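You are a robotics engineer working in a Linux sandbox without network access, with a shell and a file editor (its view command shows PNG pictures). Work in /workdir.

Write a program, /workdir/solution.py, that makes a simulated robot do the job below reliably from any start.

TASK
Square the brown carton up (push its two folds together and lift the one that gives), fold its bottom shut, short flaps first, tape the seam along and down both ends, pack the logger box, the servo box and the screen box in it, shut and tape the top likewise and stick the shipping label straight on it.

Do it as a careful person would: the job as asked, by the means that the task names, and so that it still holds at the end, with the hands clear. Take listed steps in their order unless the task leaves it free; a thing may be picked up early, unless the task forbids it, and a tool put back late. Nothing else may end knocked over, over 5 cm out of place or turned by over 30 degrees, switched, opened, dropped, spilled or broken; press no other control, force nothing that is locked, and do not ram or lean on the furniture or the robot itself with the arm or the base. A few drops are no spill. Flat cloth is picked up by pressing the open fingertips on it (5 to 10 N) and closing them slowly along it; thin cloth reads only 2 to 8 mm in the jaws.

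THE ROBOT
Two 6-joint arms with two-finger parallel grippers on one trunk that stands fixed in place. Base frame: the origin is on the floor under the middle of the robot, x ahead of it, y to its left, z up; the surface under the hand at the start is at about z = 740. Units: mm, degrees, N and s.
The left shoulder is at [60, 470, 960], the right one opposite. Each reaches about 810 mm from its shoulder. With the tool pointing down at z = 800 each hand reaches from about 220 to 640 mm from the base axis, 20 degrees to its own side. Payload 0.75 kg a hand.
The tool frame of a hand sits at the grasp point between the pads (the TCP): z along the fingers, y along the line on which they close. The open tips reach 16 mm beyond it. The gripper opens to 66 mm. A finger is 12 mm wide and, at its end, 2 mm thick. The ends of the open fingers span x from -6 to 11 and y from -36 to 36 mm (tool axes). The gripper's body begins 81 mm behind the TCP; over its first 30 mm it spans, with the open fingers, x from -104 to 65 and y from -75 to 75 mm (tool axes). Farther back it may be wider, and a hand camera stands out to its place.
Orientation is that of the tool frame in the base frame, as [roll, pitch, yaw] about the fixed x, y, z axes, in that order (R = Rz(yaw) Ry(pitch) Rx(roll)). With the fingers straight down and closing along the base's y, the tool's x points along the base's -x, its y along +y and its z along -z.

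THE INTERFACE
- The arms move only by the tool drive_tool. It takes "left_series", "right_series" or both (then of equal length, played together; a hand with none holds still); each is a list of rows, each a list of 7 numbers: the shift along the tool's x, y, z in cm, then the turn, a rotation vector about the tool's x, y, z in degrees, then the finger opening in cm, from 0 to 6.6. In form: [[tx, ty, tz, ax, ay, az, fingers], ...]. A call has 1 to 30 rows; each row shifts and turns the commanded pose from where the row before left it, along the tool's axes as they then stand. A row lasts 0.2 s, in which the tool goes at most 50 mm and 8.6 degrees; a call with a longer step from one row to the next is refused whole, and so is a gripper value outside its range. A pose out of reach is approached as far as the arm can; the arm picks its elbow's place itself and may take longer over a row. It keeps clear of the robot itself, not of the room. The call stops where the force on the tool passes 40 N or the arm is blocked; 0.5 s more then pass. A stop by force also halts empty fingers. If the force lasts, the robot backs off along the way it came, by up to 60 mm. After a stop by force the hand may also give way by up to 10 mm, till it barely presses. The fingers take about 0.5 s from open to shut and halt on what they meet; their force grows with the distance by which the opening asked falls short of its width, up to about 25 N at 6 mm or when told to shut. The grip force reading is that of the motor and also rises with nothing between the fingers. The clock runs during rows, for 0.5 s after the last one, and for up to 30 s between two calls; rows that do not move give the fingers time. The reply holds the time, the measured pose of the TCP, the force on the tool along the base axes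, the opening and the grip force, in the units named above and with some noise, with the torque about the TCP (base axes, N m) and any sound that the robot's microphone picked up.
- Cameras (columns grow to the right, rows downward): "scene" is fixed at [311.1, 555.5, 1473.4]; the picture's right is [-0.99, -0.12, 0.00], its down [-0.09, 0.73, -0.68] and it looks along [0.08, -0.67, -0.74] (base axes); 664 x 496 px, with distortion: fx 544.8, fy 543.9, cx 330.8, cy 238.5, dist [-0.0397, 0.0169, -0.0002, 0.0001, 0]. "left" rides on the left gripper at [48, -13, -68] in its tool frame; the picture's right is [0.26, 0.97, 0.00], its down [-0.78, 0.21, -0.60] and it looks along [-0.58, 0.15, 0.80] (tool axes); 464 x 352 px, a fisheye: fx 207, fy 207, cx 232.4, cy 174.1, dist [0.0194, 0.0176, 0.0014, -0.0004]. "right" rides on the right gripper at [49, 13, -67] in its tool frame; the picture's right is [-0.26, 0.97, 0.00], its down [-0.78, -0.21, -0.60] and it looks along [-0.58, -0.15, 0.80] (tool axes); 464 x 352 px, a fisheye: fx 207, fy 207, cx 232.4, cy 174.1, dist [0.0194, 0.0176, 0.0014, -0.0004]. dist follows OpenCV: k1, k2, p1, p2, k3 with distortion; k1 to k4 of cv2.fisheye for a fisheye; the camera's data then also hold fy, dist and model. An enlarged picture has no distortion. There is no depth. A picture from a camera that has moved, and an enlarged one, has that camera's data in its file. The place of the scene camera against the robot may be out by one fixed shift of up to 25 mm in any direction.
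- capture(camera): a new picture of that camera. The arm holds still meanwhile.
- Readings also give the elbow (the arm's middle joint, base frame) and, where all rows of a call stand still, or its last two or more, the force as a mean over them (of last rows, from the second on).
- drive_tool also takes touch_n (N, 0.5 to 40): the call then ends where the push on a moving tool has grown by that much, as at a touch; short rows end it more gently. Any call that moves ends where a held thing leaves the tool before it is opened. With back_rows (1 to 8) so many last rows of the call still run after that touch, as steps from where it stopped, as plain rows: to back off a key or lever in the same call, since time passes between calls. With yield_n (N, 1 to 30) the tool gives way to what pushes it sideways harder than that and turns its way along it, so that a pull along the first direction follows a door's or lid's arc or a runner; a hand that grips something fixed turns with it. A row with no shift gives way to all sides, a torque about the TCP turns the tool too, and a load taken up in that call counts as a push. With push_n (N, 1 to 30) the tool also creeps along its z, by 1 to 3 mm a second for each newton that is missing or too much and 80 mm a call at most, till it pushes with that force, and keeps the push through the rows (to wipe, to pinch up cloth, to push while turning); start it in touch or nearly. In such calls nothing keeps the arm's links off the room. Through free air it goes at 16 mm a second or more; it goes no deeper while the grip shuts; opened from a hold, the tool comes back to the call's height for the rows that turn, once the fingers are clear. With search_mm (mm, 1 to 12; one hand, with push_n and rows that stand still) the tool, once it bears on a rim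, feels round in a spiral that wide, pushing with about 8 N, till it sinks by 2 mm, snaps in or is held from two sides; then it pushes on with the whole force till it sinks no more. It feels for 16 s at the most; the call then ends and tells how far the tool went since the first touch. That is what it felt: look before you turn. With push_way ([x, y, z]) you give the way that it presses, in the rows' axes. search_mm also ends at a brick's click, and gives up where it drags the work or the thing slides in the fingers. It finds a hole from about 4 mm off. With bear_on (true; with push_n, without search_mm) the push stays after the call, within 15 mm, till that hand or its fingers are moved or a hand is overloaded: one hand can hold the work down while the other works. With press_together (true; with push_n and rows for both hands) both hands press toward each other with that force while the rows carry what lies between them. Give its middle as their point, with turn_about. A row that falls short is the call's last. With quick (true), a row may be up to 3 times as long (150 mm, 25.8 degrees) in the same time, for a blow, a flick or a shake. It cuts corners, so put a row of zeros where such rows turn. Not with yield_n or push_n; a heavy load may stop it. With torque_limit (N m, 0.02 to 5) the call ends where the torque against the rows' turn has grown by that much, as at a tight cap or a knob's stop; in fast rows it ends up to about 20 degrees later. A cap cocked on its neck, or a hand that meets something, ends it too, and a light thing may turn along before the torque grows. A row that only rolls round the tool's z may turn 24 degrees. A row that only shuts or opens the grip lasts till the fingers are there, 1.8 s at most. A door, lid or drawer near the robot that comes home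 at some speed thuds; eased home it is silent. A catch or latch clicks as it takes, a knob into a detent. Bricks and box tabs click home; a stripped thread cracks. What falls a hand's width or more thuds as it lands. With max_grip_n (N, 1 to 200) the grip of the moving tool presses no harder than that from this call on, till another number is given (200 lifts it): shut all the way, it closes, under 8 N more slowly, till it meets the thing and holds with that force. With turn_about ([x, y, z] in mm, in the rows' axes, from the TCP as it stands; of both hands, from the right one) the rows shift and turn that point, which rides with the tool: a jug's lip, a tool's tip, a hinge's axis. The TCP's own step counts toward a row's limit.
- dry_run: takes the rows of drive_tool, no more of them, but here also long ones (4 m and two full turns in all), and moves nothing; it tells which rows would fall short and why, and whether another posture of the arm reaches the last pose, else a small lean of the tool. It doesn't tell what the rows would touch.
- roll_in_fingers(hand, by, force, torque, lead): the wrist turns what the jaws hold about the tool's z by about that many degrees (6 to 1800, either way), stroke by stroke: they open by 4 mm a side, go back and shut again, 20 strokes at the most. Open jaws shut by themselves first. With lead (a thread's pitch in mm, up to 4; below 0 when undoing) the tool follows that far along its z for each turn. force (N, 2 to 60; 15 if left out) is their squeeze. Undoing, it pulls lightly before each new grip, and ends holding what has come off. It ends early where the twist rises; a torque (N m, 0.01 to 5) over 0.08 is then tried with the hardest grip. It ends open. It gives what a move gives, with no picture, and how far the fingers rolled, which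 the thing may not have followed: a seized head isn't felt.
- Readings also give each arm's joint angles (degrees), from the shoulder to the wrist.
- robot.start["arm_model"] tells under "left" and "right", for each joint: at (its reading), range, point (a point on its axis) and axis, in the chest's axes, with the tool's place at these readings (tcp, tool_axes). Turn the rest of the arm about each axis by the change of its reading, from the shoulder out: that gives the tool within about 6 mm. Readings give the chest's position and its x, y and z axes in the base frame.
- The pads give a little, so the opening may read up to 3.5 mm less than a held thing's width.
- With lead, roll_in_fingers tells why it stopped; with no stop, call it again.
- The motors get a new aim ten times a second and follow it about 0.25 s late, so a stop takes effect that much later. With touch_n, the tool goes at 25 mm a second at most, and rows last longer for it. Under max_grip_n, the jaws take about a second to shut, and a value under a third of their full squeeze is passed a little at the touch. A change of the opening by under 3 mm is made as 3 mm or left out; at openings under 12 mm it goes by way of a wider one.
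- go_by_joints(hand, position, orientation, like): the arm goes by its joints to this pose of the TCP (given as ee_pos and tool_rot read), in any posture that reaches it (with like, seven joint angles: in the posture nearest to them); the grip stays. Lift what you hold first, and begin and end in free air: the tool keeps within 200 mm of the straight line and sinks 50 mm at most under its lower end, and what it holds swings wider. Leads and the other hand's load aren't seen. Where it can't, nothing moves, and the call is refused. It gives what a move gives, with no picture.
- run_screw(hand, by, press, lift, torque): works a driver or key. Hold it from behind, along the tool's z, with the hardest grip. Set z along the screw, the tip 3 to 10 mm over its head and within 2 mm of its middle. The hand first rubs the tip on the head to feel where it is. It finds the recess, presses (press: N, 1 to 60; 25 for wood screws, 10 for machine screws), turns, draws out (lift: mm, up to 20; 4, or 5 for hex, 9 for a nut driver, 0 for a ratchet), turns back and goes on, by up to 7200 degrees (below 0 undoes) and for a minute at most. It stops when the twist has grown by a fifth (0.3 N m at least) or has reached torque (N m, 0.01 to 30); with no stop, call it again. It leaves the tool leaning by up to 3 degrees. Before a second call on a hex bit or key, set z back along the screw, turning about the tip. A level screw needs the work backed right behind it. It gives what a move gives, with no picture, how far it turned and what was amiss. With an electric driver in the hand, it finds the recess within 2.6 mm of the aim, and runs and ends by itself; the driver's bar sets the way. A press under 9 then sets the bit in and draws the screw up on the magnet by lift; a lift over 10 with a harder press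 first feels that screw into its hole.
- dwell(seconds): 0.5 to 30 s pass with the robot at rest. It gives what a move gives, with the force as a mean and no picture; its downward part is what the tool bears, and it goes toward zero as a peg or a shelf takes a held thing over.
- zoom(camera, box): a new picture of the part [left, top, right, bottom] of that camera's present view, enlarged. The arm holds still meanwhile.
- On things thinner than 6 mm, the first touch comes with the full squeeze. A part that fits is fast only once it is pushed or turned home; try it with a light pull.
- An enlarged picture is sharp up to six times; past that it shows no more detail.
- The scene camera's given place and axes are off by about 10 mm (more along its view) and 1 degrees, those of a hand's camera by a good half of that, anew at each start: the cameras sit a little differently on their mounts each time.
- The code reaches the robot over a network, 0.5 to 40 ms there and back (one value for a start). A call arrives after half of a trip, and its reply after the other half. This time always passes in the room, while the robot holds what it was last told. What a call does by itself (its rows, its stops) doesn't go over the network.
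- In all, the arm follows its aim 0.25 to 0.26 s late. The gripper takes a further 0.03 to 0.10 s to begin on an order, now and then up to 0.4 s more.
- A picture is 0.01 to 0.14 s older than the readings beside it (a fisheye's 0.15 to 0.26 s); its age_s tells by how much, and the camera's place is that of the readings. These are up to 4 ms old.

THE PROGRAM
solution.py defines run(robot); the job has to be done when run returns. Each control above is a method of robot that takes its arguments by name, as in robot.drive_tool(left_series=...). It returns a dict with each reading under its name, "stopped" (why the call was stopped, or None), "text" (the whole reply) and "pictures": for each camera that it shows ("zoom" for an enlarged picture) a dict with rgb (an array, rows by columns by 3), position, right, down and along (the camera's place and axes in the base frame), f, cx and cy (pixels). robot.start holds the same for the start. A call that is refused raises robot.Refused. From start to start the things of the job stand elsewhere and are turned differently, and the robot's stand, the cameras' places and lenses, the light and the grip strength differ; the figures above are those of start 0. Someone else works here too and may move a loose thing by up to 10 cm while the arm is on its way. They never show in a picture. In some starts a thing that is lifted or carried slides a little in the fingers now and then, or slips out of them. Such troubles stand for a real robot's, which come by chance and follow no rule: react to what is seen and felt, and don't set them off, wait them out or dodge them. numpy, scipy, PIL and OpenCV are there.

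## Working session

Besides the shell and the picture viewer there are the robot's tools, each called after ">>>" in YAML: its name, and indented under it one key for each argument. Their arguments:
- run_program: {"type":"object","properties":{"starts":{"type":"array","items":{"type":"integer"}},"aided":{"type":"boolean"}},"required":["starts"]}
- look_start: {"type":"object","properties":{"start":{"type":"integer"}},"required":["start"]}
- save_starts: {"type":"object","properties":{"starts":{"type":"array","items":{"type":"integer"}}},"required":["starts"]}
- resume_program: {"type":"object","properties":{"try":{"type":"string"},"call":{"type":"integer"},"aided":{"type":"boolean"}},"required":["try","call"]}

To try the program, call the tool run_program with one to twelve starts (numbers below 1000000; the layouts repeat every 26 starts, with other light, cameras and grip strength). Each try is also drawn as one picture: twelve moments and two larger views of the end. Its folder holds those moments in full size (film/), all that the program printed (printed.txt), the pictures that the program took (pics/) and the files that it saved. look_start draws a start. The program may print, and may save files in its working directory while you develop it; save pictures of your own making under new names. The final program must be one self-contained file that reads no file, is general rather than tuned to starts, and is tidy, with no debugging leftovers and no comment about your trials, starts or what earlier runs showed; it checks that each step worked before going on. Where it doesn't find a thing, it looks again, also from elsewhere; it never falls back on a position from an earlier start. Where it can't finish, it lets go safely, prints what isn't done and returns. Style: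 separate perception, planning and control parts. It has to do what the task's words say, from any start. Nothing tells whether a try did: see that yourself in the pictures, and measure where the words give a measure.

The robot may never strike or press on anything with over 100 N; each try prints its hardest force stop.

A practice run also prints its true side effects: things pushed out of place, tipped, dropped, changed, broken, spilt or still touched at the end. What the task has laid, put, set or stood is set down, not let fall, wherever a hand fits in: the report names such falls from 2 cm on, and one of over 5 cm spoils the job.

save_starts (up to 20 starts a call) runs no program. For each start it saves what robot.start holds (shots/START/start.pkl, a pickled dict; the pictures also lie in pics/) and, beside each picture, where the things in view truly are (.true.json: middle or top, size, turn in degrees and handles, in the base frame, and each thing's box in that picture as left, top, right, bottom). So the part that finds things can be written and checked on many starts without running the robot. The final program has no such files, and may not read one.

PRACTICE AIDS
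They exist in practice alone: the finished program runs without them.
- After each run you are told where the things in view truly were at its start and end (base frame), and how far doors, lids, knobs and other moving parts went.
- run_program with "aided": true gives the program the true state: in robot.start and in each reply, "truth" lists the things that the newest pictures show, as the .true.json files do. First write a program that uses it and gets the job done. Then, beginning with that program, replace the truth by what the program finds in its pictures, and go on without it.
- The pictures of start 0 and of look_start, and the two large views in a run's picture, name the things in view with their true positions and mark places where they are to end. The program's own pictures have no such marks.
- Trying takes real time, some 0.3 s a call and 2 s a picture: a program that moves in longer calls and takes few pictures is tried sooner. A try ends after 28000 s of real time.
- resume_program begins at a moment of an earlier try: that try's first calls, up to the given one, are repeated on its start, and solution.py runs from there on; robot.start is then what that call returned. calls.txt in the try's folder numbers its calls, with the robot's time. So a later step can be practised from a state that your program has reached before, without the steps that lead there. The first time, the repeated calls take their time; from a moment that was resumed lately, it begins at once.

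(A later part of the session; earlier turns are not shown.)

```bash
cd /workdir && wc -l dev/*.py && cat dev/core.py
```

```text
   156 dev/base.py
    59 dev/bot.py
    12 dev/c1.py
    31 dev/c2.py
    15 dev/c3.py
   375 dev/core.py
    66 dev/dbg.py
    72 dev/ex.py
    82 dev/fit.py
    37 dev/hand.py
    90 dev/har.py
     8 dev/hist.py
    17 dev/id.py
    11 dev/id2.py
    11 dev/id3.py
   328 dev/job.py
   645 dev/job2.py
    17 dev/ortho.py
    25 dev/ov.py
    85 dev/plan.py
    33 dev/sdbg.py
    13 dev/sdbg2.py
   417 dev/see.py
    24 dev/shapes.py
   276 dev/ways.py
  2905 total
"""geometry, kinematics, low-level control"""
import numpy as np
from scipy.spatial.transform import Rotation

SIDES = ('left', 'right')
X, Y, Z = np.eye(3)
TABLE = 740.0
TIP = 16 * Z


def vec(*a):
    return np.array(a, float)


def unit(v):
    return np.asarray(v, float) / np.linalg.norm(v)


def norm(v):
    return float(np.linalg.norm(v))


def sind(a):
    return np.sin(np.radians(a))


def cosd(a):
    return np.cos(np.radians(a))


def atand(y, x):
    return np.degrees(np.arctan2(y, x))


def wrap(a, period=360):
    return (a + period / 2) % period - period / 2


def cross(a, b):
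    return np.array([a[1] * b[2] - a[2] * b[1], a[2] * b[0] - a[0] * b[2], a[0] * b[1] - a[1] * b[0]])


def turn(v):
    """Rotation matrix of a rotation vector in degrees."""
    a = norm(v)
    if a < 1e-9:
        return np.eye(3)
    x, y, z = v / a
    k = np.array([[0, -z, y], [z, 0, -x], [-y, x, 0]])
    return np.eye(3) + sind(a) * k + (1 - cosd(a)) * k @ k


def rotvec(R):
    return Rotation.from_matrix(R).as_rotvec(degrees=True)


def axes(z, x=None, y=None):
    """Right-handed axes with this z, and x or y as near to the given one as can be."""
    z = unit(z)
    y = unit(cross(z, x)) if y is None else unit(y - z * (y @ z))
    return np.c_[cross(y, z), y, z]


class Pose:
    def __init__(self, p=(0, 0, 0), R=np.eye(3)):
        self.p, self.R = np.array(p, float), R

    def __matmul__(self, other):
        return Pose(self.at(other.p), self.R @ other.R)

    def __add__(self, shift):
        return Pose(self.p + shift, self.R)

    def __sub__(self, shift):
        return Pose(self.p - shift, self.R)

    def inv(self):
        return Pose(-self.p @ self.R, self.R.T)

    def at(self, *point):
        return np.array(point if len(point) == 3 else point[0], float) @ self.R.T + self.p

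    def local(self, point):
        return (point - self.p) @ self.R

    def nudged(self, d):
        return Pose(self.p + d[:3], turn(d[3:]) @ self.R)

    def minus(self, other):
        return np.r_[self.p - other.p, rotvec(self.R @ other.R.T)]

    def turned(self, v, about):
        R = turn(v)
        return Pose(about + R @ (self.p - about), R @ self.R)

    def toward(self, other, share):
        return self.nudged(other.minus(self) * share)


UPPER, FORE, HAND = np.hypot(300, 60), 300.0, 199.7
LIMITS = np.array([[-175, -104, 2, -175, -105, -175], [175, 70, 178, 175, 126, 175]], float)
TOOL_AXES = np.array([[0, 0, 1], [0, 1, 0], [-1, 0, 0.]])
SIGN = {'left': 1, 'right': -1}


def shoulder(side):
    return vec(60, 470 * SIGN[side], 960)


def chain(side, q):
    """Tool pose, and a point and the direction of each joint's axis."""
    s, S = SIGN[side], shoulder(side)
    upper = turn(-s * q[0] * Z) @ turn(q[1] * Y)
    elbow = S + upper @ vec(60, 0, 300)
    fore = upper @ turn((q[2] - 90) * Y)
    wrist = elbow + fore[:, 0] * FORE
    hand = fore @ turn(-s * q[3] * X) @ turn(q[4] * Y)
    tool = Pose(wrist + hand[:, 0] * HAND, hand @ turn(-s * q[5] * X) @ TOOL_AXES)
    return (tool, np.array([S, S, elbow, wrist, wrist, wrist]),
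            np.array([-s * Z, upper[:, 1], upper[:, 1], -s * fore[:, 0], hand[:, 1], -s * hand[:, 0]]))


def fk(side, q):
    return chain(side, q)[0]


def ik(side, pose, near=None, margin=0, by_bend=False):
    """Joint angles for a pose (the wrist's posture nearest to near), or None."""
    s = SIGN[side]
    w = pose.p - pose.R[:, 2] * HAND - shoulder(side)
    d = norm(w)
    if not 60 < d < UPPER + FORE - 1:
        return None
    azimuth, rise = atand(w[1], w[0]), atand(w[2], np.hypot(w[0], w[1]))
    upper = rise + np.degrees(np.arccos((UPPER ** 2 + d * d - FORE ** 2) / (2 * UPPER * d)))
    fore = rise - np.degrees(np.arccos((FORE ** 2 + d * d - UPPER ** 2) / (2 * FORE * d)))
    q2 = atand(300, 60) - upper
    T = (turn(azimuth * Z) @ turn(-fore * Y)).T @ pose.R
    z, found = T[:, 2], []
    for flip in (1, -1):
        bend = flip * np.degrees(np.arccos(np.clip(z[0], -1, 1)))
        roll = atand(flip * z[1], -flip * z[2])
        rest = (turn(roll * X) @ turn(bend * Y)).T @ T
        found.append(vec(-s * azimuth, q2, 90 - fore - q2, -s * roll, bend, -s * atand(rest[2, 1], rest[1, 1])))
    q = found[0] if near is None else min(found, key=lambda q: np.abs(wrap(q - near))[[4] if by_bend else [3, 4, 5]].sum())
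    if margin is None or (np.all(q > LIMITS[0] + margin) and np.all(q < LIMITS[1] - margin)):
        return q
    return None


def weight_torques(side, q, load=(0, Z)):
    tool, points, dirs = chain(side, q)
    S, elbow, wrist = points[1:4]
    parts = [(.8, (S + elbow) / 2, 1), (.8, elbow + (wrist - elbow) * .61, 2), (.85, tool.at(0, 0, -107), 5),
             (load[0], tool.at(load[1]), 5)]
    tau = np.zeros(6)
    for mass, centre, last in parts:
        arm = (centre - points) / 1000
        tau[:last + 1] += (9.81 * mass * (dirs[:, 1] * arm[:, 0] - dirs[:, 0] * arm[:, 1]))[:last + 1]
    return tau


def filled(poses):
    """The path through these poses in short steps."""
    path = poses[:1]
    for a, b in zip(poses, poses[1:]):
        d = b.minus(a)
        n = int(max(norm(d[:3]) / 50, norm(d[3:]) / 12)) + 1
        path += [a.nudged(d * k / n) for k in range(1, n + 1)]
    return path


def posture(side, poses, now=None):
    """(room to the joints' ends in degrees, first joint angles) of the wrist posture that suits a path best."""
    found, poses = [], filled(poses)
    for near in (vec(0, 0, 0, 0, 90, 0), vec(0, 0, 0, 0, -90, 0)) if now is None else (now,):
        room, path = 60, []
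        for pose in poses:
            q = ik(side, pose, path[-1] if path else near, None, by_bend=not path and now is None)
            if q is None:
                room = -360
                break
            step = np.abs(q - path[-1]).max() if path else 0
            room = min(room, *(q - LIMITS[0]), *((LIMITS[1] - q) * (1, 3, 1, 1, 1, 1)), 2 * (q[2] - 20), 70 - step)
            path.append(q)
        found.append((room - .02 * np.abs([q[3:] for q in path] or 0).mean(), path[0] if path else None))
    return max(found, key=lambda f: f[0])


SAG, GIVE = vec(0, .137, .125, .68, .32, .3), vec(.73, .17, .15, .62, .31, 3)
DRAG, DRAG_LOAD = vec(.13, .2, .5, .2, .3, .2), vec(0, .09, 0, 0, 0, 0)


class Failed(Exception):
    pass


class Arm:
    """What is known of one arm. Poses are true ones: the readings corrected by the errors of its joints and of its base."""

    def __init__(self, side, reading):
        self.side = side
        self.errors = np.zeros(11)
        self.load = (0, Z)
        self.grip = 66.0
        self.read(reading)
        self.settle()

    def read(self, r):
        s = self.side
        self.reading = Pose(r[s + '_ee_pos'], Rotation.from_euler('xyz', r[s + '_tool_rot'], degrees=True).as_matrix())
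        joints = np.delete(np.array(r[s + '_joint angles'], float), 2)
        q = ik(s, self.reading, joints, None)
        self.q = joints if q is None or np.abs(q - joints).max() > 3 else q
        self.force = np.array(r[s + '_contact_force'], float)
        self.moment = np.array(r[s + '_moment'], float)
        self.gap, self.squeeze = r[s + '_finger_gap'], r[s + '_grasp_force']

    @property
    def offset(self):
        return self.errors[:6]

    @property
    def base(self):
        return Pose().turned(vec(*self.errors[9:], 0), shoulder(self.side)) + self.errors[6:9]

    @property
    def pose(self):
        return self.base @ fk(self.side, self.q + self.offset)

    @property
    def error(self):
        return self.pose.minus(self.goal)

    def settle(self):
        """After a stop the robot's command is where the arm stands."""
        self.goal, self.aim, self.lead, self.sent, self.strain = self.pose, self.q, np.zeros(6), self.reading, np.zeros(9)
        self.ease()

    def ease(self):
        """Have the next move drop the correction and the push."""
        self.fix, self.push = np.zeros(6), (np.zeros(3), TIP)

    def command(self, goal, strain, near, lead):
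        """Joint target, friction lead and the pose to command so that the tool truly comes to goal; strain is a correction and a force."""
        q = ik(self.side, self.base.inv() @ goal.nudged(strain[:6]), near, None)
        if q is None or np.abs(q - near).max() > (100 if abs(q[4]) > 15 else 200) or np.any((q - self.offset - LIMITS[0]) * (LIMITS[1] - q + self.offset) < 0):
            raise Failed(f'the {self.side} hand cannot reach {goal.p.round()}')
        q = q - self.offset
        tau = weight_torques(self.side, q, self.load)
        drag = DRAG + DRAG_LOAD * np.abs(tau)
        lead = np.zeros(6) if lead is None else np.clip(lead + 8 * (q - near), -drag, drag)
        tool, points, dirs = chain(self.side, q)
        press = np.cross(dirs, tool.at(self.push[1]) - points) @ strain[6:] / 1000
        return q, lead, fk(self.side, q - SAG * tau + GIVE * press + lead)


class Control:
    def __init__(self, robot):
        self.robot = robot
        self.arms = {s: Arm(s, robot.start) for s in SIDES}
        self.reply = robot.start

    def __getitem__(self, side):
        return self.arms[side]

    def call(self, name, **args):
        try:
            reply = getattr(self.robot, name)(**args)
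        except self.robot.Refused as refusal:
            raise Failed(f'the robot refuses a move: {refusal}')
        if 'left_ee_pos' in reply:
            self.reply = reply
            for arm in self.arms.values():
                arm.read(reply)
        return reply

    def jump(self, side, goal, near=None):
        """Go by the joints, through free air."""
        arm = self[side]
        arm.ease()
        arm.strain = np.zeros(9)
        q = ik(side, goal, near)
        if q is None:
            raise Failed(f'the {side} hand cannot reach {goal.p.round()}')
        q, _, sent = arm.command(goal, arm.strain, q, None)
        reply = self.call('go_by_joints', hand=side, position=sent.p.tolist(), like=np.insert(q, 2, 0).tolist(),
                          orientation=Rotation.from_matrix(sent.R).as_euler('xyz', degrees=True).tolist())
        arm.goal, arm.aim, arm.sent, arm.lead = goal, q, sent, np.zeros(6)
        for s in SIDES:
            if reply['stopped'] and (s == side or f'({s} hand)' in reply['stopped']):
                self[s].settle()
        return not reply['stopped']

    def move(self, paths, speed=150, spin=30, grip={}, push={}, wait=0, relax=True, **options):
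        """Move the hands together through their lists of poses; False if the robot stopped on the way.

        push gives a hand's force (one, or one for each pose) and the point of the tool at which it acts."""
        paths = {s: p if isinstance(p, list) else [p] for s, p in paths.items()}
        count = max(map(len, paths.values()))
        goals = {s: [(self[s].goal, self[s].strain)] for s in paths}
        for i in range(count):
            ends = {s: (p[min(i, len(p) - 1)] or goals[s][-1][0], np.r_[self[s].fix, np.broadcast_to(push.get(s, self[s].push)[0], (count, 3))[i]])
                    for s, p in paths.items()}
            steps = [ends[s][0].minus(goals[s][-1][0]) + (ends[s][1] - goals[s][-1][1])[:6] for s in paths]
            n = int(np.ceil(max(max(norm(d[:3]) / speed, norm(d[3:]) / spin, .01) for d in steps) * 5 - 1e-6))
            for s in paths:
                (pose, before), (end, after) = goals[s][-1], ends[s]
                goals[s] += [(pose.toward(end, k / n), before + (after - before) * k / n) for k in range(1, n + 1)]
        plan = {}
        for s in paths:
            arm = self[s]
            arm.grip, arm.strain = grip.get(s, arm.grip), goals[s][-1][1]
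            arm.push = (arm.strain[6:], push.get(s, arm.push)[1])
            plan[s] = [(arm.goal, arm.aim, arm.lead, arm.sent)]
            for goal, strain in goals[s][1:] + goals[s][-1:] * (wait + relax):
                plan[s].append((goal, *arm.command(goal, strain, *plan[s][-1][1:3])))
            if relax:
                plan[s].append((goal, *arm.command(goal, strain, plan[s][-1][1], None)))
        return self.play(plan, options)

    def play(self, plan, options, tries=3):
        """Send each hand's list of (goal, joints, lead, command), which begins with its present state."""
        lists = list(plan.values())
        for i in reversed(range(1, len(lists[0]))):
            steps = [rows[i][3].minus(rows[i - 1][3]) for rows in lists]
            n = int(max(max(norm(d[:3]) / 45, norm(d[3:]) / 8) for d in steps)) + 1
            for rows in lists:
                rows[i:i] = [(*rows[i][:3], rows[i - 1][3].toward(rows[i][3], k / n)) for k in range(1, n)]
        for first in range(0, len(lists[0]) - 1, 30):
            part = {s: rows[first:first + 31] for s, rows in plan.items()}
            series = {s + '_series': [[*(a[3].local(b[3].p) / 10).tolist(), *rotvec(a[3].R.T @ b[3].R).tolist(), self[s].grip / 10]
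                                      for a, b in zip(rows, rows[1:])] for s, rows in part.items()}
            reply = self.call('drive_tool', **series, **options)
            short = [s for s in part if f'{s} hand out of reach' in reply['text']]
            stopped = reply['stopped'] or (short and 'out of reach')
            reached = len(part[s := next(iter(part))]) - 1
            if stopped:
                reached = min(range(reached + 1), key=lambda k: sum(norm(rows[k][3].minus(self[s].reading)) for s, rows in part.items()))
            for s, rows in part.items():
                arm = self[s]
                arm.goal, arm.aim, arm.lead, arm.sent = rows[reached]
                if reply['stopped'] and (f'({s} hand)' in stopped or len(part) == 1):
                    arm.settle()
                elif s in short:
                    arm.goal, arm.aim, arm.sent = arm.pose, arm.q, arm.sent.nudged(arm.error)
            if stopped and 'left the tool' in stopped and tries:
                rest = {s: [(self[s].goal, self[s].aim, self[s].lead, self[s].sent)] + rows[first + reached:] for s, rows in plan.items()}
                return self.play(rest, options, tries - 1)
            if stopped:
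                return False
        return True

    def trim(self, *sides, tol=1.2, free=(), tries=3):
        """Correct what is left between the hands and their goals, but for the free directions."""
        for _ in range(tries):
            off = []
            for s in sides:
                e = self[s].error
                for d in free:
                    e[:3] -= d * (e[:3] @ d)
                if norm(e[:3]) > tol or norm(e[3:]) > max(1, tol / 2):
                    self[s].fix = np.clip(self[s].fix - .8 * np.clip(e, -10, 10), -25, 25)
                    off.append(s)
            if not off or not self.move({s: None for s in off}):
                break

    def follow(self, paths, gain=.7, most=30, **options):
        """Go through the poses one by one against a load, making up for what the arms give way."""
        for poses in zip(*paths.values()):
            if not self.move(dict(zip(paths, poses)), relax=False, **options):
                return False
            for s in paths:
                self[s].fix[:3] = np.clip(self[s].fix[:3] - gain * self[s].error[:3], -most, most)
        return True
```

```bash
cd /workdir && cat dev/plan.py && cat dev/ways.py
```

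```text
from core import *

HAND_BALLS = np.array([(0, 30, 0, 18), (0, -30, 0, 18), (0, 0, 0, 18), (0, 32, -45, 32), (0, -32, -45, 32), (0, 55, -90, 28), (0, -55, -90, 28),
                       (0, 0, -90, 35), (-88, 0, -122, 40), (-45, 0, -125, 30), (45, 0, -88, 32), (0, 0, -150, 42), (0, 0, -200, 45)], float)


FINGER = np.array([(x, y, z) for xs, ys, z in (((-4, 9), (0, 2), 16), ((-10, 14), (1, 8), 1), ((-15, 18), (1, 14), -14), ((-21, 23), (2, 20), -29),
                                               ((-28, 28), (4, 28), -52)) for x in xs for y in ys], float)
BODY = np.array([(x, y, z) for xs, ys, zs in (((-8, 8), range(-75, 76, 25), (-71,)), ((-22, 22), range(-75, 76, 25), (-83, -106)),
                                              ((42, 65), (-24, 0, 24), (-76, -100)), ((-104,), (-25, 0, 25), (-102,)),
                                              ((-116, -72), (-25, 0, 25), (-125, -146)), ((-35, 30), (-28, 28), (-150, -200)))
                 for x in xs for y in ys for z in zs], float)


def hand_points(pose, gap):
    """Points on the outline of a hand, as balls without a radius."""
    one = FINGER + Y * gap / 2
    points = pose.at(np.vstack([one, one * vec(1, -1, 1), BODY]))
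    return np.c_[points, np.zeros(len(points))]


def balls(side, q, held=()):
    """Balls (x, y, z, radius) that cover the hand, what it holds and the arm."""
    tool, points, _ = chain(side, q)
    S, elbow, wrist = points[1:4]
    hand = np.vstack([HAND_BALLS, *held])
    arm = [(*(wrist + (elbow - wrist) * t), 42) for t in (.2, .4, .6, .8, 1)] + [(*(elbow + (S - elbow) * t), 48) for t in (.2, .4)]
    return np.vstack([np.c_[tool.at(hand[:, :3]), hand[:, 3]], arm])


def depth(points, block):
    """Distance of points from a block (pose, half size); below zero inside it."""
    d = np.abs(block[0].local(points)) - block[1]
    return np.linalg.norm(np.maximum(d, 0), axis=1) + np.minimum(d.max(1), 0)


def clearance(mine, blocks, other=None):
    gaps = [(depth(mine[:, :3], b) - mine[:, 3]).min() for b in blocks]
    if other is not None:
        gaps.append((np.linalg.norm(mine[:, None, :3] - other[:, :3], axis=2) - mine[:, 3:] - other[:, 3]).min())
    return min(gaps)


def route(side, start, end, blocks, other, held=(), margin=30):
    """Joint angles to pass through from start to end, clear of the blocks and of the other arm's balls."""
    room = lambda q: clearance(balls(side, q, held), blocks, other)
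    weights = vec(3, 2.5, 2, 1, 1, .6)
    far = lambda a, b: norm((a - b) * weights)
    tight = [(q, room(q) - 2) for q in (start, end)]

    def free(a, b):
        shares = np.linspace(0, 1, int(far(a, b) / 12) + 3)[1:-1]
        for t in sorted(shares, key=lambda t: abs(t - .5) % .25):
            q = a + (b - a) * t
            if room(q) < min(margin, *(least + far(q, at) / 3 for at, least in tight)):
                return False
        return True

    if free(start, end):
        return [end]
    rng, found = np.random.default_rng(0), []
    for n in range(1500):
        shares = np.sort(rng.uniform(-.1, 1.1, 1 + (n > 300)))
        vias = [np.clip(start + (end - start) * t + rng.normal(size=6) * min(45, 15 + n / 10), LIMITS[0] + 8, LIMITS[1] - 8) for t in shares]
        path = [start, *vias, end]
        length = sum(far(a, b) for a, b in zip(path, path[1:]))
        if all(length < f[0] for f in found) and all(room(q) > margin for q in vias) and all(free(a, b) for a, b in zip(path, path[1:])):
            found.append((length, path[1:]))
        if found and n > 120:
            return found[-1][1]
    raise Failed(f'there is no free way for the {side} arm')


def hops(side, start, end):
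    """A straight way of the joints, split till the tool keeps near a straight line in each part."""
    a, b = fk(side, start).p, fk(side, end).p
    between = [(fk(side, start + (end - start) * t).p, a + (b - a) * t) for t in (.25, .5, .75)]
    if all(norm(p - line) < 110 and p[2] > min(a[2], b[2]) - 25 for p, line in between) and np.abs(end - start).max() < 150:
        return [end]
    middle = (start + end) / 2
    return hops(side, start, middle) + hops(side, middle, end)


ROOM = [(Pose((500, 0, TABLE - 100)), vec(1000, 1500, 100)), (Pose((-140, 0, 733)), vec(300, 700, 100)),
        (Pose((1040, 0, 900)), vec(300, 1500, 250))]
from see import *
from itertools import product

DOWN = axes(-Z, y=Y)
NATURAL = vec(0, 0, 0, 0, 90, 0)
OTHER = {'left': 'right', 'right': 'left'}
SURVEY = {'left': [(19, 30, 86, 48, 50, 141), (17, 38, 80, -123, -70, 12), (41, 7, 131, 92, 13, -102), (75, 21, 101, -36, 40, -80),
                   (82, 35, 69, -32, 68, 104), (46, 47, 61, 53, 77, 50)],
          'right': [(-3, 27, 91, 16, 100, -99), (-2, -40, 156, 60, 52, -28), (52, 13, 119, 126, -49, 88), (69, -16, 144, -56, 40, -30),
                    (77, 32, 84, -30, 89, 89), (29, 28, 72, 40, 92, 105)]}
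PATCHES = {'left': [(560, 20, -35), (460, 190, -30), (360, 480, 0)], 'right': [(570, -170, 30), (480, -330, 10), (440, -500, 0)]}
FLAT = Pose((330, 80, TABLE), turn(-90 * Z))
WORK = [(Pose((330, 40, TABLE)), vec(145, 320, 100)), (Pose((330, -275, TABLE)), vec(45, 55, 100))]


def finger(point, R, y=0, back=0):
    """Tool pose with these axes that puts the point of a finger, y from the middle and back from its end, at point."""
    return Pose(point - R @ vec(0, y, 16 - back), R)


def lookout(side, target, bearing, distance, dip):
    """Tool pose from which the hand's camera sees the target beside the fingers."""
    R = turn(Z * bearing) @ turn(Y * (dip - 76)) @ DOWN
    return Pose(target - distance * turn(Z * bearing) @ vec(cosd(dip), 0, -sind(dip)) - R @ vec(48, -13 * SIGN[side], -68), R)


def bearing(side, point):
    d = point - shoulder(side)
    return atand(d[1], d[0])


def path_room(side, poses, blocks, gap, held=np.zeros((0, 3))):
    """Least distance of the hand, of the points that it holds and of the arm from the blocks along a path."""
    least = np.inf
    for pose in filled(poses):
        q = ik(side, pose, None, None)
        if q is None:
            return -np.inf
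        points = np.vstack([hand_points(pose, gap), np.c_[pose.at(held), np.zeros(len(held))], balls(side, q)[len(HAND_BALLS) - 1:]])
        least = min(least, clearance(points, blocks))
    return least


def corners(half):
    return np.array(list(product((-1, -.5, 0, .5, 1), (-1, 0, 1), (-1, 1)))) * half


def pad(*ys):
    """Points on the inner faces of fingers at these y."""
    return np.array([(2.5 + x * (1 + back / 14), y, 16 - back) for back in range(0, 48, 3) for x in np.linspace(-6.5, 6.5, 5) for y in ys])


def box_grasp(size, tilt, depth=16, ahead=0):
    return finger(vec(ahead + depth * sind(tilt) / 2, 0, size[2] / 2 - depth), axes(X * sind(tilt) - Z * cosd(tilt), y=Y))


class Transfer:
    """One hand's way of taking a box by a grasp (in its frame) and setting it down elsewhere, its foot this high in between."""

    def __init__(self, side, size, grasp, start, end, height):
        self.side, self.size, self.grasp, self.end = side, size, grasp, end
        self.take, self.put = start @ grasp, end @ grasp
        self.hover = self.take - self.take.R[:, 2] * 45 + Z * 15
        lift = lambda box: box @ grasp + Z * (height + size[2] / 2 - box.p[2])
        out = (self.take.p - shoulder(side)) * vec(1, 1, 0)
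        self.high = [self.take + Z * 45, lift(start) - unit(out) * np.clip(norm(out) - 500, 0, (height - TABLE - 45) / 2), lift(end)]
        self.room = posture(side, self.path)[0]

    @property
    def path(self):
        return [self.hover, self.take, *self.high, self.put]

    def clear(self, blocks, receiver=()):
        """Whether nothing is touched on the way; only the last descent may come near the receiver."""
        side, held = self.side, self.grasp.local(corners(self.size / 2))
        return (self.room > 12 and path_room(side, [self.hover, self.take], [*ROOM, *blocks, *receiver], 66) > 3
                and path_room(side, self.high, [*ROOM, *blocks, *receiver], 55, held) > 8
                and path_room(side, [self.high[-1], self.put], [*ROOM, *blocks], 66) > 3)


PACKING = {'logger box': (5, -31, 0, 13, 20), 'servo box': (24, 31, 0, 12, 5), 'screen box': (10, -31, 41, 18, 15)}


def desk(z):
    return Pose((325, 0, z))


def facing(side, box):
    """The box's pose with its x axis pointing away from the arm."""
    return box if box.R[:, 0] @ (box.p - shoulder(side)) > 0 else box @ Pose(R=turn(180 * Z))


def plan_packing(name, box, top, blocks):
    """The best way for a box from its place into the carton whose opening is top, or None."""
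    size, (x, y, z, tilt, ahead) = BOXES[name][0], PACKING[name]
    end = top @ Pose((x, y, z + size[2] / 2 - 86))
    ways = [Transfer(s, size, box_grasp(size, tilt, 12, ahead), facing(s, box), end, top.p[2] + FLAP + 17) for s in SIDES]
    ways = [w for w in ways if w.clear(blocks, [(top - Z * 9, vec(79, 114, 84))])]
    return max(ways, key=lambda w: w.room, default=None)


def box_grasps(size, box, blocks):
    """(awkwardness, hand, the box's pose once the jaws have drawn it straight, grasp) of all ways to take a box, best first."""
    found = []
    for side, tilt, yaw, lean, inset in product(SIDES, range(-10, 51, 10), (0, -9, 9, -17, 17), (0, -8, 8, -14, 14), (size[0] / 2, size[0] / 2 - 10, 20)):
        grasp = box_grasp(size, tilt, 15, inset - size[0] / 2)
        skew = Pose().turned(Z * yaw, grasp.p) @ Pose().turned(X * lean, grasp.p)
        start = facing(side, box) @ skew
        if norm((box.p - shoulder(side))[:2]) < 750 and (room := posture(side, [start @ grasp])[0]) > 16:
            play, shift = max((depth((skew @ (grasp + Y * k)).at(pad(33, -33)), (Pose(), size / 2)).min(), k) for k in range(-6, 7, 2))
            start = start @ Pose(Y * shift)
            if play > 3.5 and (free := path_room(side, [start @ grasp], [*ROOM, *blocks], 66)) > 3:
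                found.append((abs(tilt) + 2 * abs(yaw) + 2.5 * abs(lean) + (size[0] / 2 - inset) * .7 + 1.5 * max(0, 45 - room) + 5 * max(0, 9 - free),
                              side, start, grasp))
    return sorted(found, key=lambda f: f[0])


def plan_staging(name, box, blocks, carton, reserved, bare):
    """A way for a box to a bare spot outside the reserved blocks from which it can be packed, or None."""
    size = BOXES[name][0]
    spots = {s: [] for s in SIDES}
    for side, x, y in product(SIDES, range(280, 620, 30), range(-380, 600, 30)):
        reach = norm(vec(x, y) - shoulder(side)[:2])
        spot = stand((x, y, bearing(side, vec(x, y, 0))), TABLE + size[2] / 2)
        points = footprint(name, spot)
        if 250 < reach < 610 and clearance(points, reserved) > 5 and clearance(points, [*blocks, *carton]) > 28 and bare(points):
            spots[side].append((norm(spot.p - box.p) + 5 * max(0, reach - 490) - 2 * min(50, clearance(points, [*blocks, *reserved])), spot))
    for _, side, start, grasp in box_grasps(size, box, [*blocks, *carton])[:12]:
        for _, spot in sorted(spots[side], key=lambda s: s[0])[:8]:
            ways = (Transfer(side, size, grasp, start, spot, TABLE + height) for height in (45, 65, 110, 200))
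            way = next((w for w in ways if w.clear([*blocks, *carton])), None)
            if way and plan_packing(name, spot, desk(833), blocks):
                return way
    return None


def footprint(name, box):
    return np.c_[box.at(corners(BOXES[name][0] / 2)), np.zeros(30)]


def remoteness(box):
    """How far an arm has to stretch to take a box lengthwise."""
    return min(norm((box.at(end * 140, 0, 0) - shoulder(side))[:2]) for side in SIDES for end in (1, -1))


def pushed(size, box, ends, normal, step, friction=.5):
    """Poses of a box while an upright face between two ends is moved against it step by step."""
    half, way, along = size / 2 * vec(1, 1, 9), [], ends[1] - ends[0]
    for _ in range(45):
        ends = ends + step
        touches = [(d, p, normal) for p in box.at(corners(half)[[0, 4, 24, 28]]) if 0 < (p - ends[0]) @ along < along @ along
                   and 0 < (d := (ends[0] - p) @ normal) < 5]
        for p in ends:
            inside = half - np.abs(box.local(p))
            touches.append((inside.min(), p, -np.sign(box.local(p))[inside.argmin()] * box.R[:, inside.argmin()]))
        overlap, point, into = max(touches, key=lambda t: t[0])
        if overlap > 0:
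            lever, gyration = cross(Z, point - box.p), .08 * size[:2] @ size[:2]
            mobility = np.eye(3) + np.outer(lever, lever) / gyration
            force = np.linalg.solve(mobility, step)
            force = into + cross(Z, into) * np.clip(force @ cross(Z, into) / max(force @ into, .001), -friction, friction)
            force *= overlap / max(into @ mobility @ force, .3)
            box = box.nudged(np.r_[force, Z * np.degrees(lever @ force / gyration)])
        way.append(box)
    return way


def plan_push(name, box, blocks, bare):
    """(hand, its path, the box's last pose) for one open finger to sweep a far box round by a corner, or None."""
    size, found = BOXES[name][0], []
    side = min(SIDES, key=lambda s: norm(box.p - shoulder(s)))
    for corner, way, off, tilt, swing in product(corners(size / 2)[[1, 5, 25, 29]], (1, -1), range(-30, 31, 15), (38, 50), (0, 20)):
        ahead, left, _ = (heading := turn(Z * (bearing(side, box.p) + off))).T
        touch = finger(box.at(corner) - Z * 11 + ahead * 9, heading @ turn(X * 16 * way) @ axes(X * sind(tilt) - Z * cosd(tilt), y=Y), -33 * way)
        starts = (touch - left * way * back for back in range(6, 40, 3))
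        start = next((s for s in starts if depth(s.at(pad(33, -33)), (box, size / 2)).min() > 5), None)
        step = 2 * (left * way * cosd(swing) - ahead * sind(swing))
        path = lambda k: [start + Z * 45, start, start + step * k]
        free = lambda k: posture(side, path(k))[0] > 12 and path_room(side, path(k), [*ROOM, *blocks], 66) > 4
        if start and free(15):
            low = sorted((p for p in start.at(pad(-33 * way)) if p[2] < TABLE + size[2]), key=lambda p: p @ ahead)
            poses = pushed(size, box, np.array([low[0], low[-1]]), left * way, step)
            found += [(remoteness(poses[k - 1]) + k / 5, side, path(k), poses[k - 1]) for k in (15, 25, 35, 45)
                      if clearance(p := footprint(name, poses[k - 1]), blocks) > 8 and bare(p) and free(k)]
    found = [f[1:] for f in sorted(found, key=lambda f: f[0]) if f[0] < remoteness(box)][:10]
    return next((f for f in found if box_grasps(size, f[2], blocks)), found[0] if found else None)


def slide_way(start, end):
    """Poses of the flat carton on its way: it turns late, clear of what stood beside it."""
    return [start, Pose((start.p + end.p) / 2, start.toward(end, .3).R), end]


def fold_tips(side, out=0, z=0, v=0, tilt=47):
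    """A shut hand at the left or right fold of the flat carton, out from it and z above the table."""
    s = SIGN[side]
    return finger(vec(75 - s * (186 + out), v, z), axes(s * X * sind(tilt) - Z * cosd(tilt), x=-Y))


def plan_slide(start, blocks):
    """For each hand, its pose on the flat carton when they clamp it between its folds, and where they can bring it so."""
    found = []
    for v in (0, -30, 30, -60, -85):
        grips, worst, inset = {}, 25, BOARD * (abs(v) > 45)
        way = slide_way(start, FLAT + X * max(0, -v - 30))
        left = fold_tips('left', -inset, 2, v)
        options = {'left': [left.turned(Z * yaw, left.at(0, 0, 16)) for yaw in (0, 15, -15)],
                   'right': [finger(vec(264 - inset + 2 * roll, v, 5), axes(-X * sind(20) - Z * cosd(20), x=roll * X)) for roll in (1, -1)]}
        for side in SIDES:
            def merit(grip):
                near = start @ (grip - X * SIGN[side] * 8)
                return min(posture(side, [near + Z * 50] + [p @ grip for p in way])[0], 25, 2 * path_room(side, [near, start @ grip], blocks, 0))
            grips[side] = max(options[side], key=merit)
            worst = min(worst, merit(grips[side]))
        found.append((worst - abs(v) / 10, grips, way[-1]))
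    return max(found, key=lambda f: f[0])[1:]


HALF_WIDTH, HALF_LENGTH = 76.75, 111.75
PINCH = [(135, 56, 56, 32, 38, 66), (116, 56, 55, 30, 38, 66), (106, 57, 54, 28, 38, 66), (95, 58, 49, 26, 38, 66),
         (85, 60, 44, 24, 38, 66), (77, 61, 35, 22, 38, 66), (70, 62, 27, 20, 38, 66), (66, 62, 18, 20, 38, 66),
         (63, 62, 8, 20, 38, 66), (60, 63, -3, 20, 38, 66), (58, 67, -4, 20, 40, 60), (57, 71, -4, 20, 41, 50),
         (56, 73, -4, 20, 42, 40), (55, 73, -4, 20, 43, 29), (54, 73, -4, 20, 44, 19), (52, 73, -4, 20, 46, 9)]


def bench(z):
    """Where the opening has to be for the tape gun to reach along the seam and down both ends."""
    return stand((335, -150, -49) if z > 870 else (345, -125, -41), z)


def flap_point(side, angle, r=FLAP, a=0, off=0):
    """Point on the outer face of the near (-1) or far (1) long flap, r from its crease and a along the seam."""
    return vec(side * (HALF_WIDTH - r * sind(angle) + (1.75 + off) * cosd(angle)), a, r * cosd(angle) + (1.75 + off) * sind(angle))


def across(slope):
    """Axes of the left hand when it points over the near long wall, sloping down."""
    return axes(X * cosd(slope) - Z * sind(slope), x=Y)


def iron(point, back=0, slope=24.7):
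    """The open left hand with the outer face of its lower finger lying level on point."""
    return finger(point, across(slope), -35 - .4 * back, back)


def pinch(side, a, b, z, lean, roll, gap):
    """A hand at its end of the opening: the inner finger on the short flap, the outer one beyond the near flap."""
    out, up = SIGN[side] * Y, Z * cosd(roll) + X * sind(roll)
    R = axes(-up * cosd(lean) - out * sind(lean), x=-out)
    return finger(vec(-b, SIGN[side] * a, z) - (gap / 2 + 2) * cross(Y, up), R)


def plan_carry(start, end, lift):
    """Poses of the right hand that carry the open carton by its far flap, and that grasp."""
    def way(grasp):
        return [start @ grasp + Z * 70, start @ grasp] + [start.toward(end, k / 4) @ grasp + Z * lift for k in range(5)] + [end @ grasp]
    grasps = [finger(vec(HALF_WIDTH, 0, 42), axes(Y * sind(lean) - Z * cosd(lean), y=s * X)) for s in (1, -1) for lean in (0, 15, 30)]
    grasp = max(grasps, key=lambda g: min(25, posture('right', way(g))[0]) - g.R[2, 2])
    return way(grasp), grasp


GUN_GRASP = Pose((-42, -17, -4), DOWN)
HANG = 37.5
GUN_HELD = Pose((-39, 17, 31), turn(Y * 39) @ DOWN)


def held_gun(give):
    """The tape gun in the tool's frame when it has given way between the fingers by that angle."""
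    return GUN_HELD @ Pose().turned((Z - X * .55) * give, GUN_HELD.local(np.zeros(3)))


def rolling(a, z, pitch, give=0):
    """Tool pose over the opening that has the gun's roller a along the seam and at height z."""
    x, y = Y * cosd(pitch) - Z * sind(pitch), Y * sind(pitch) + Z * cosd(pitch)
    R = np.c_[x, y, cross(x, y)]
    return Pose(vec(0, a, z) - R @ ROLLER, R) @ held_gun(give).inv()
```

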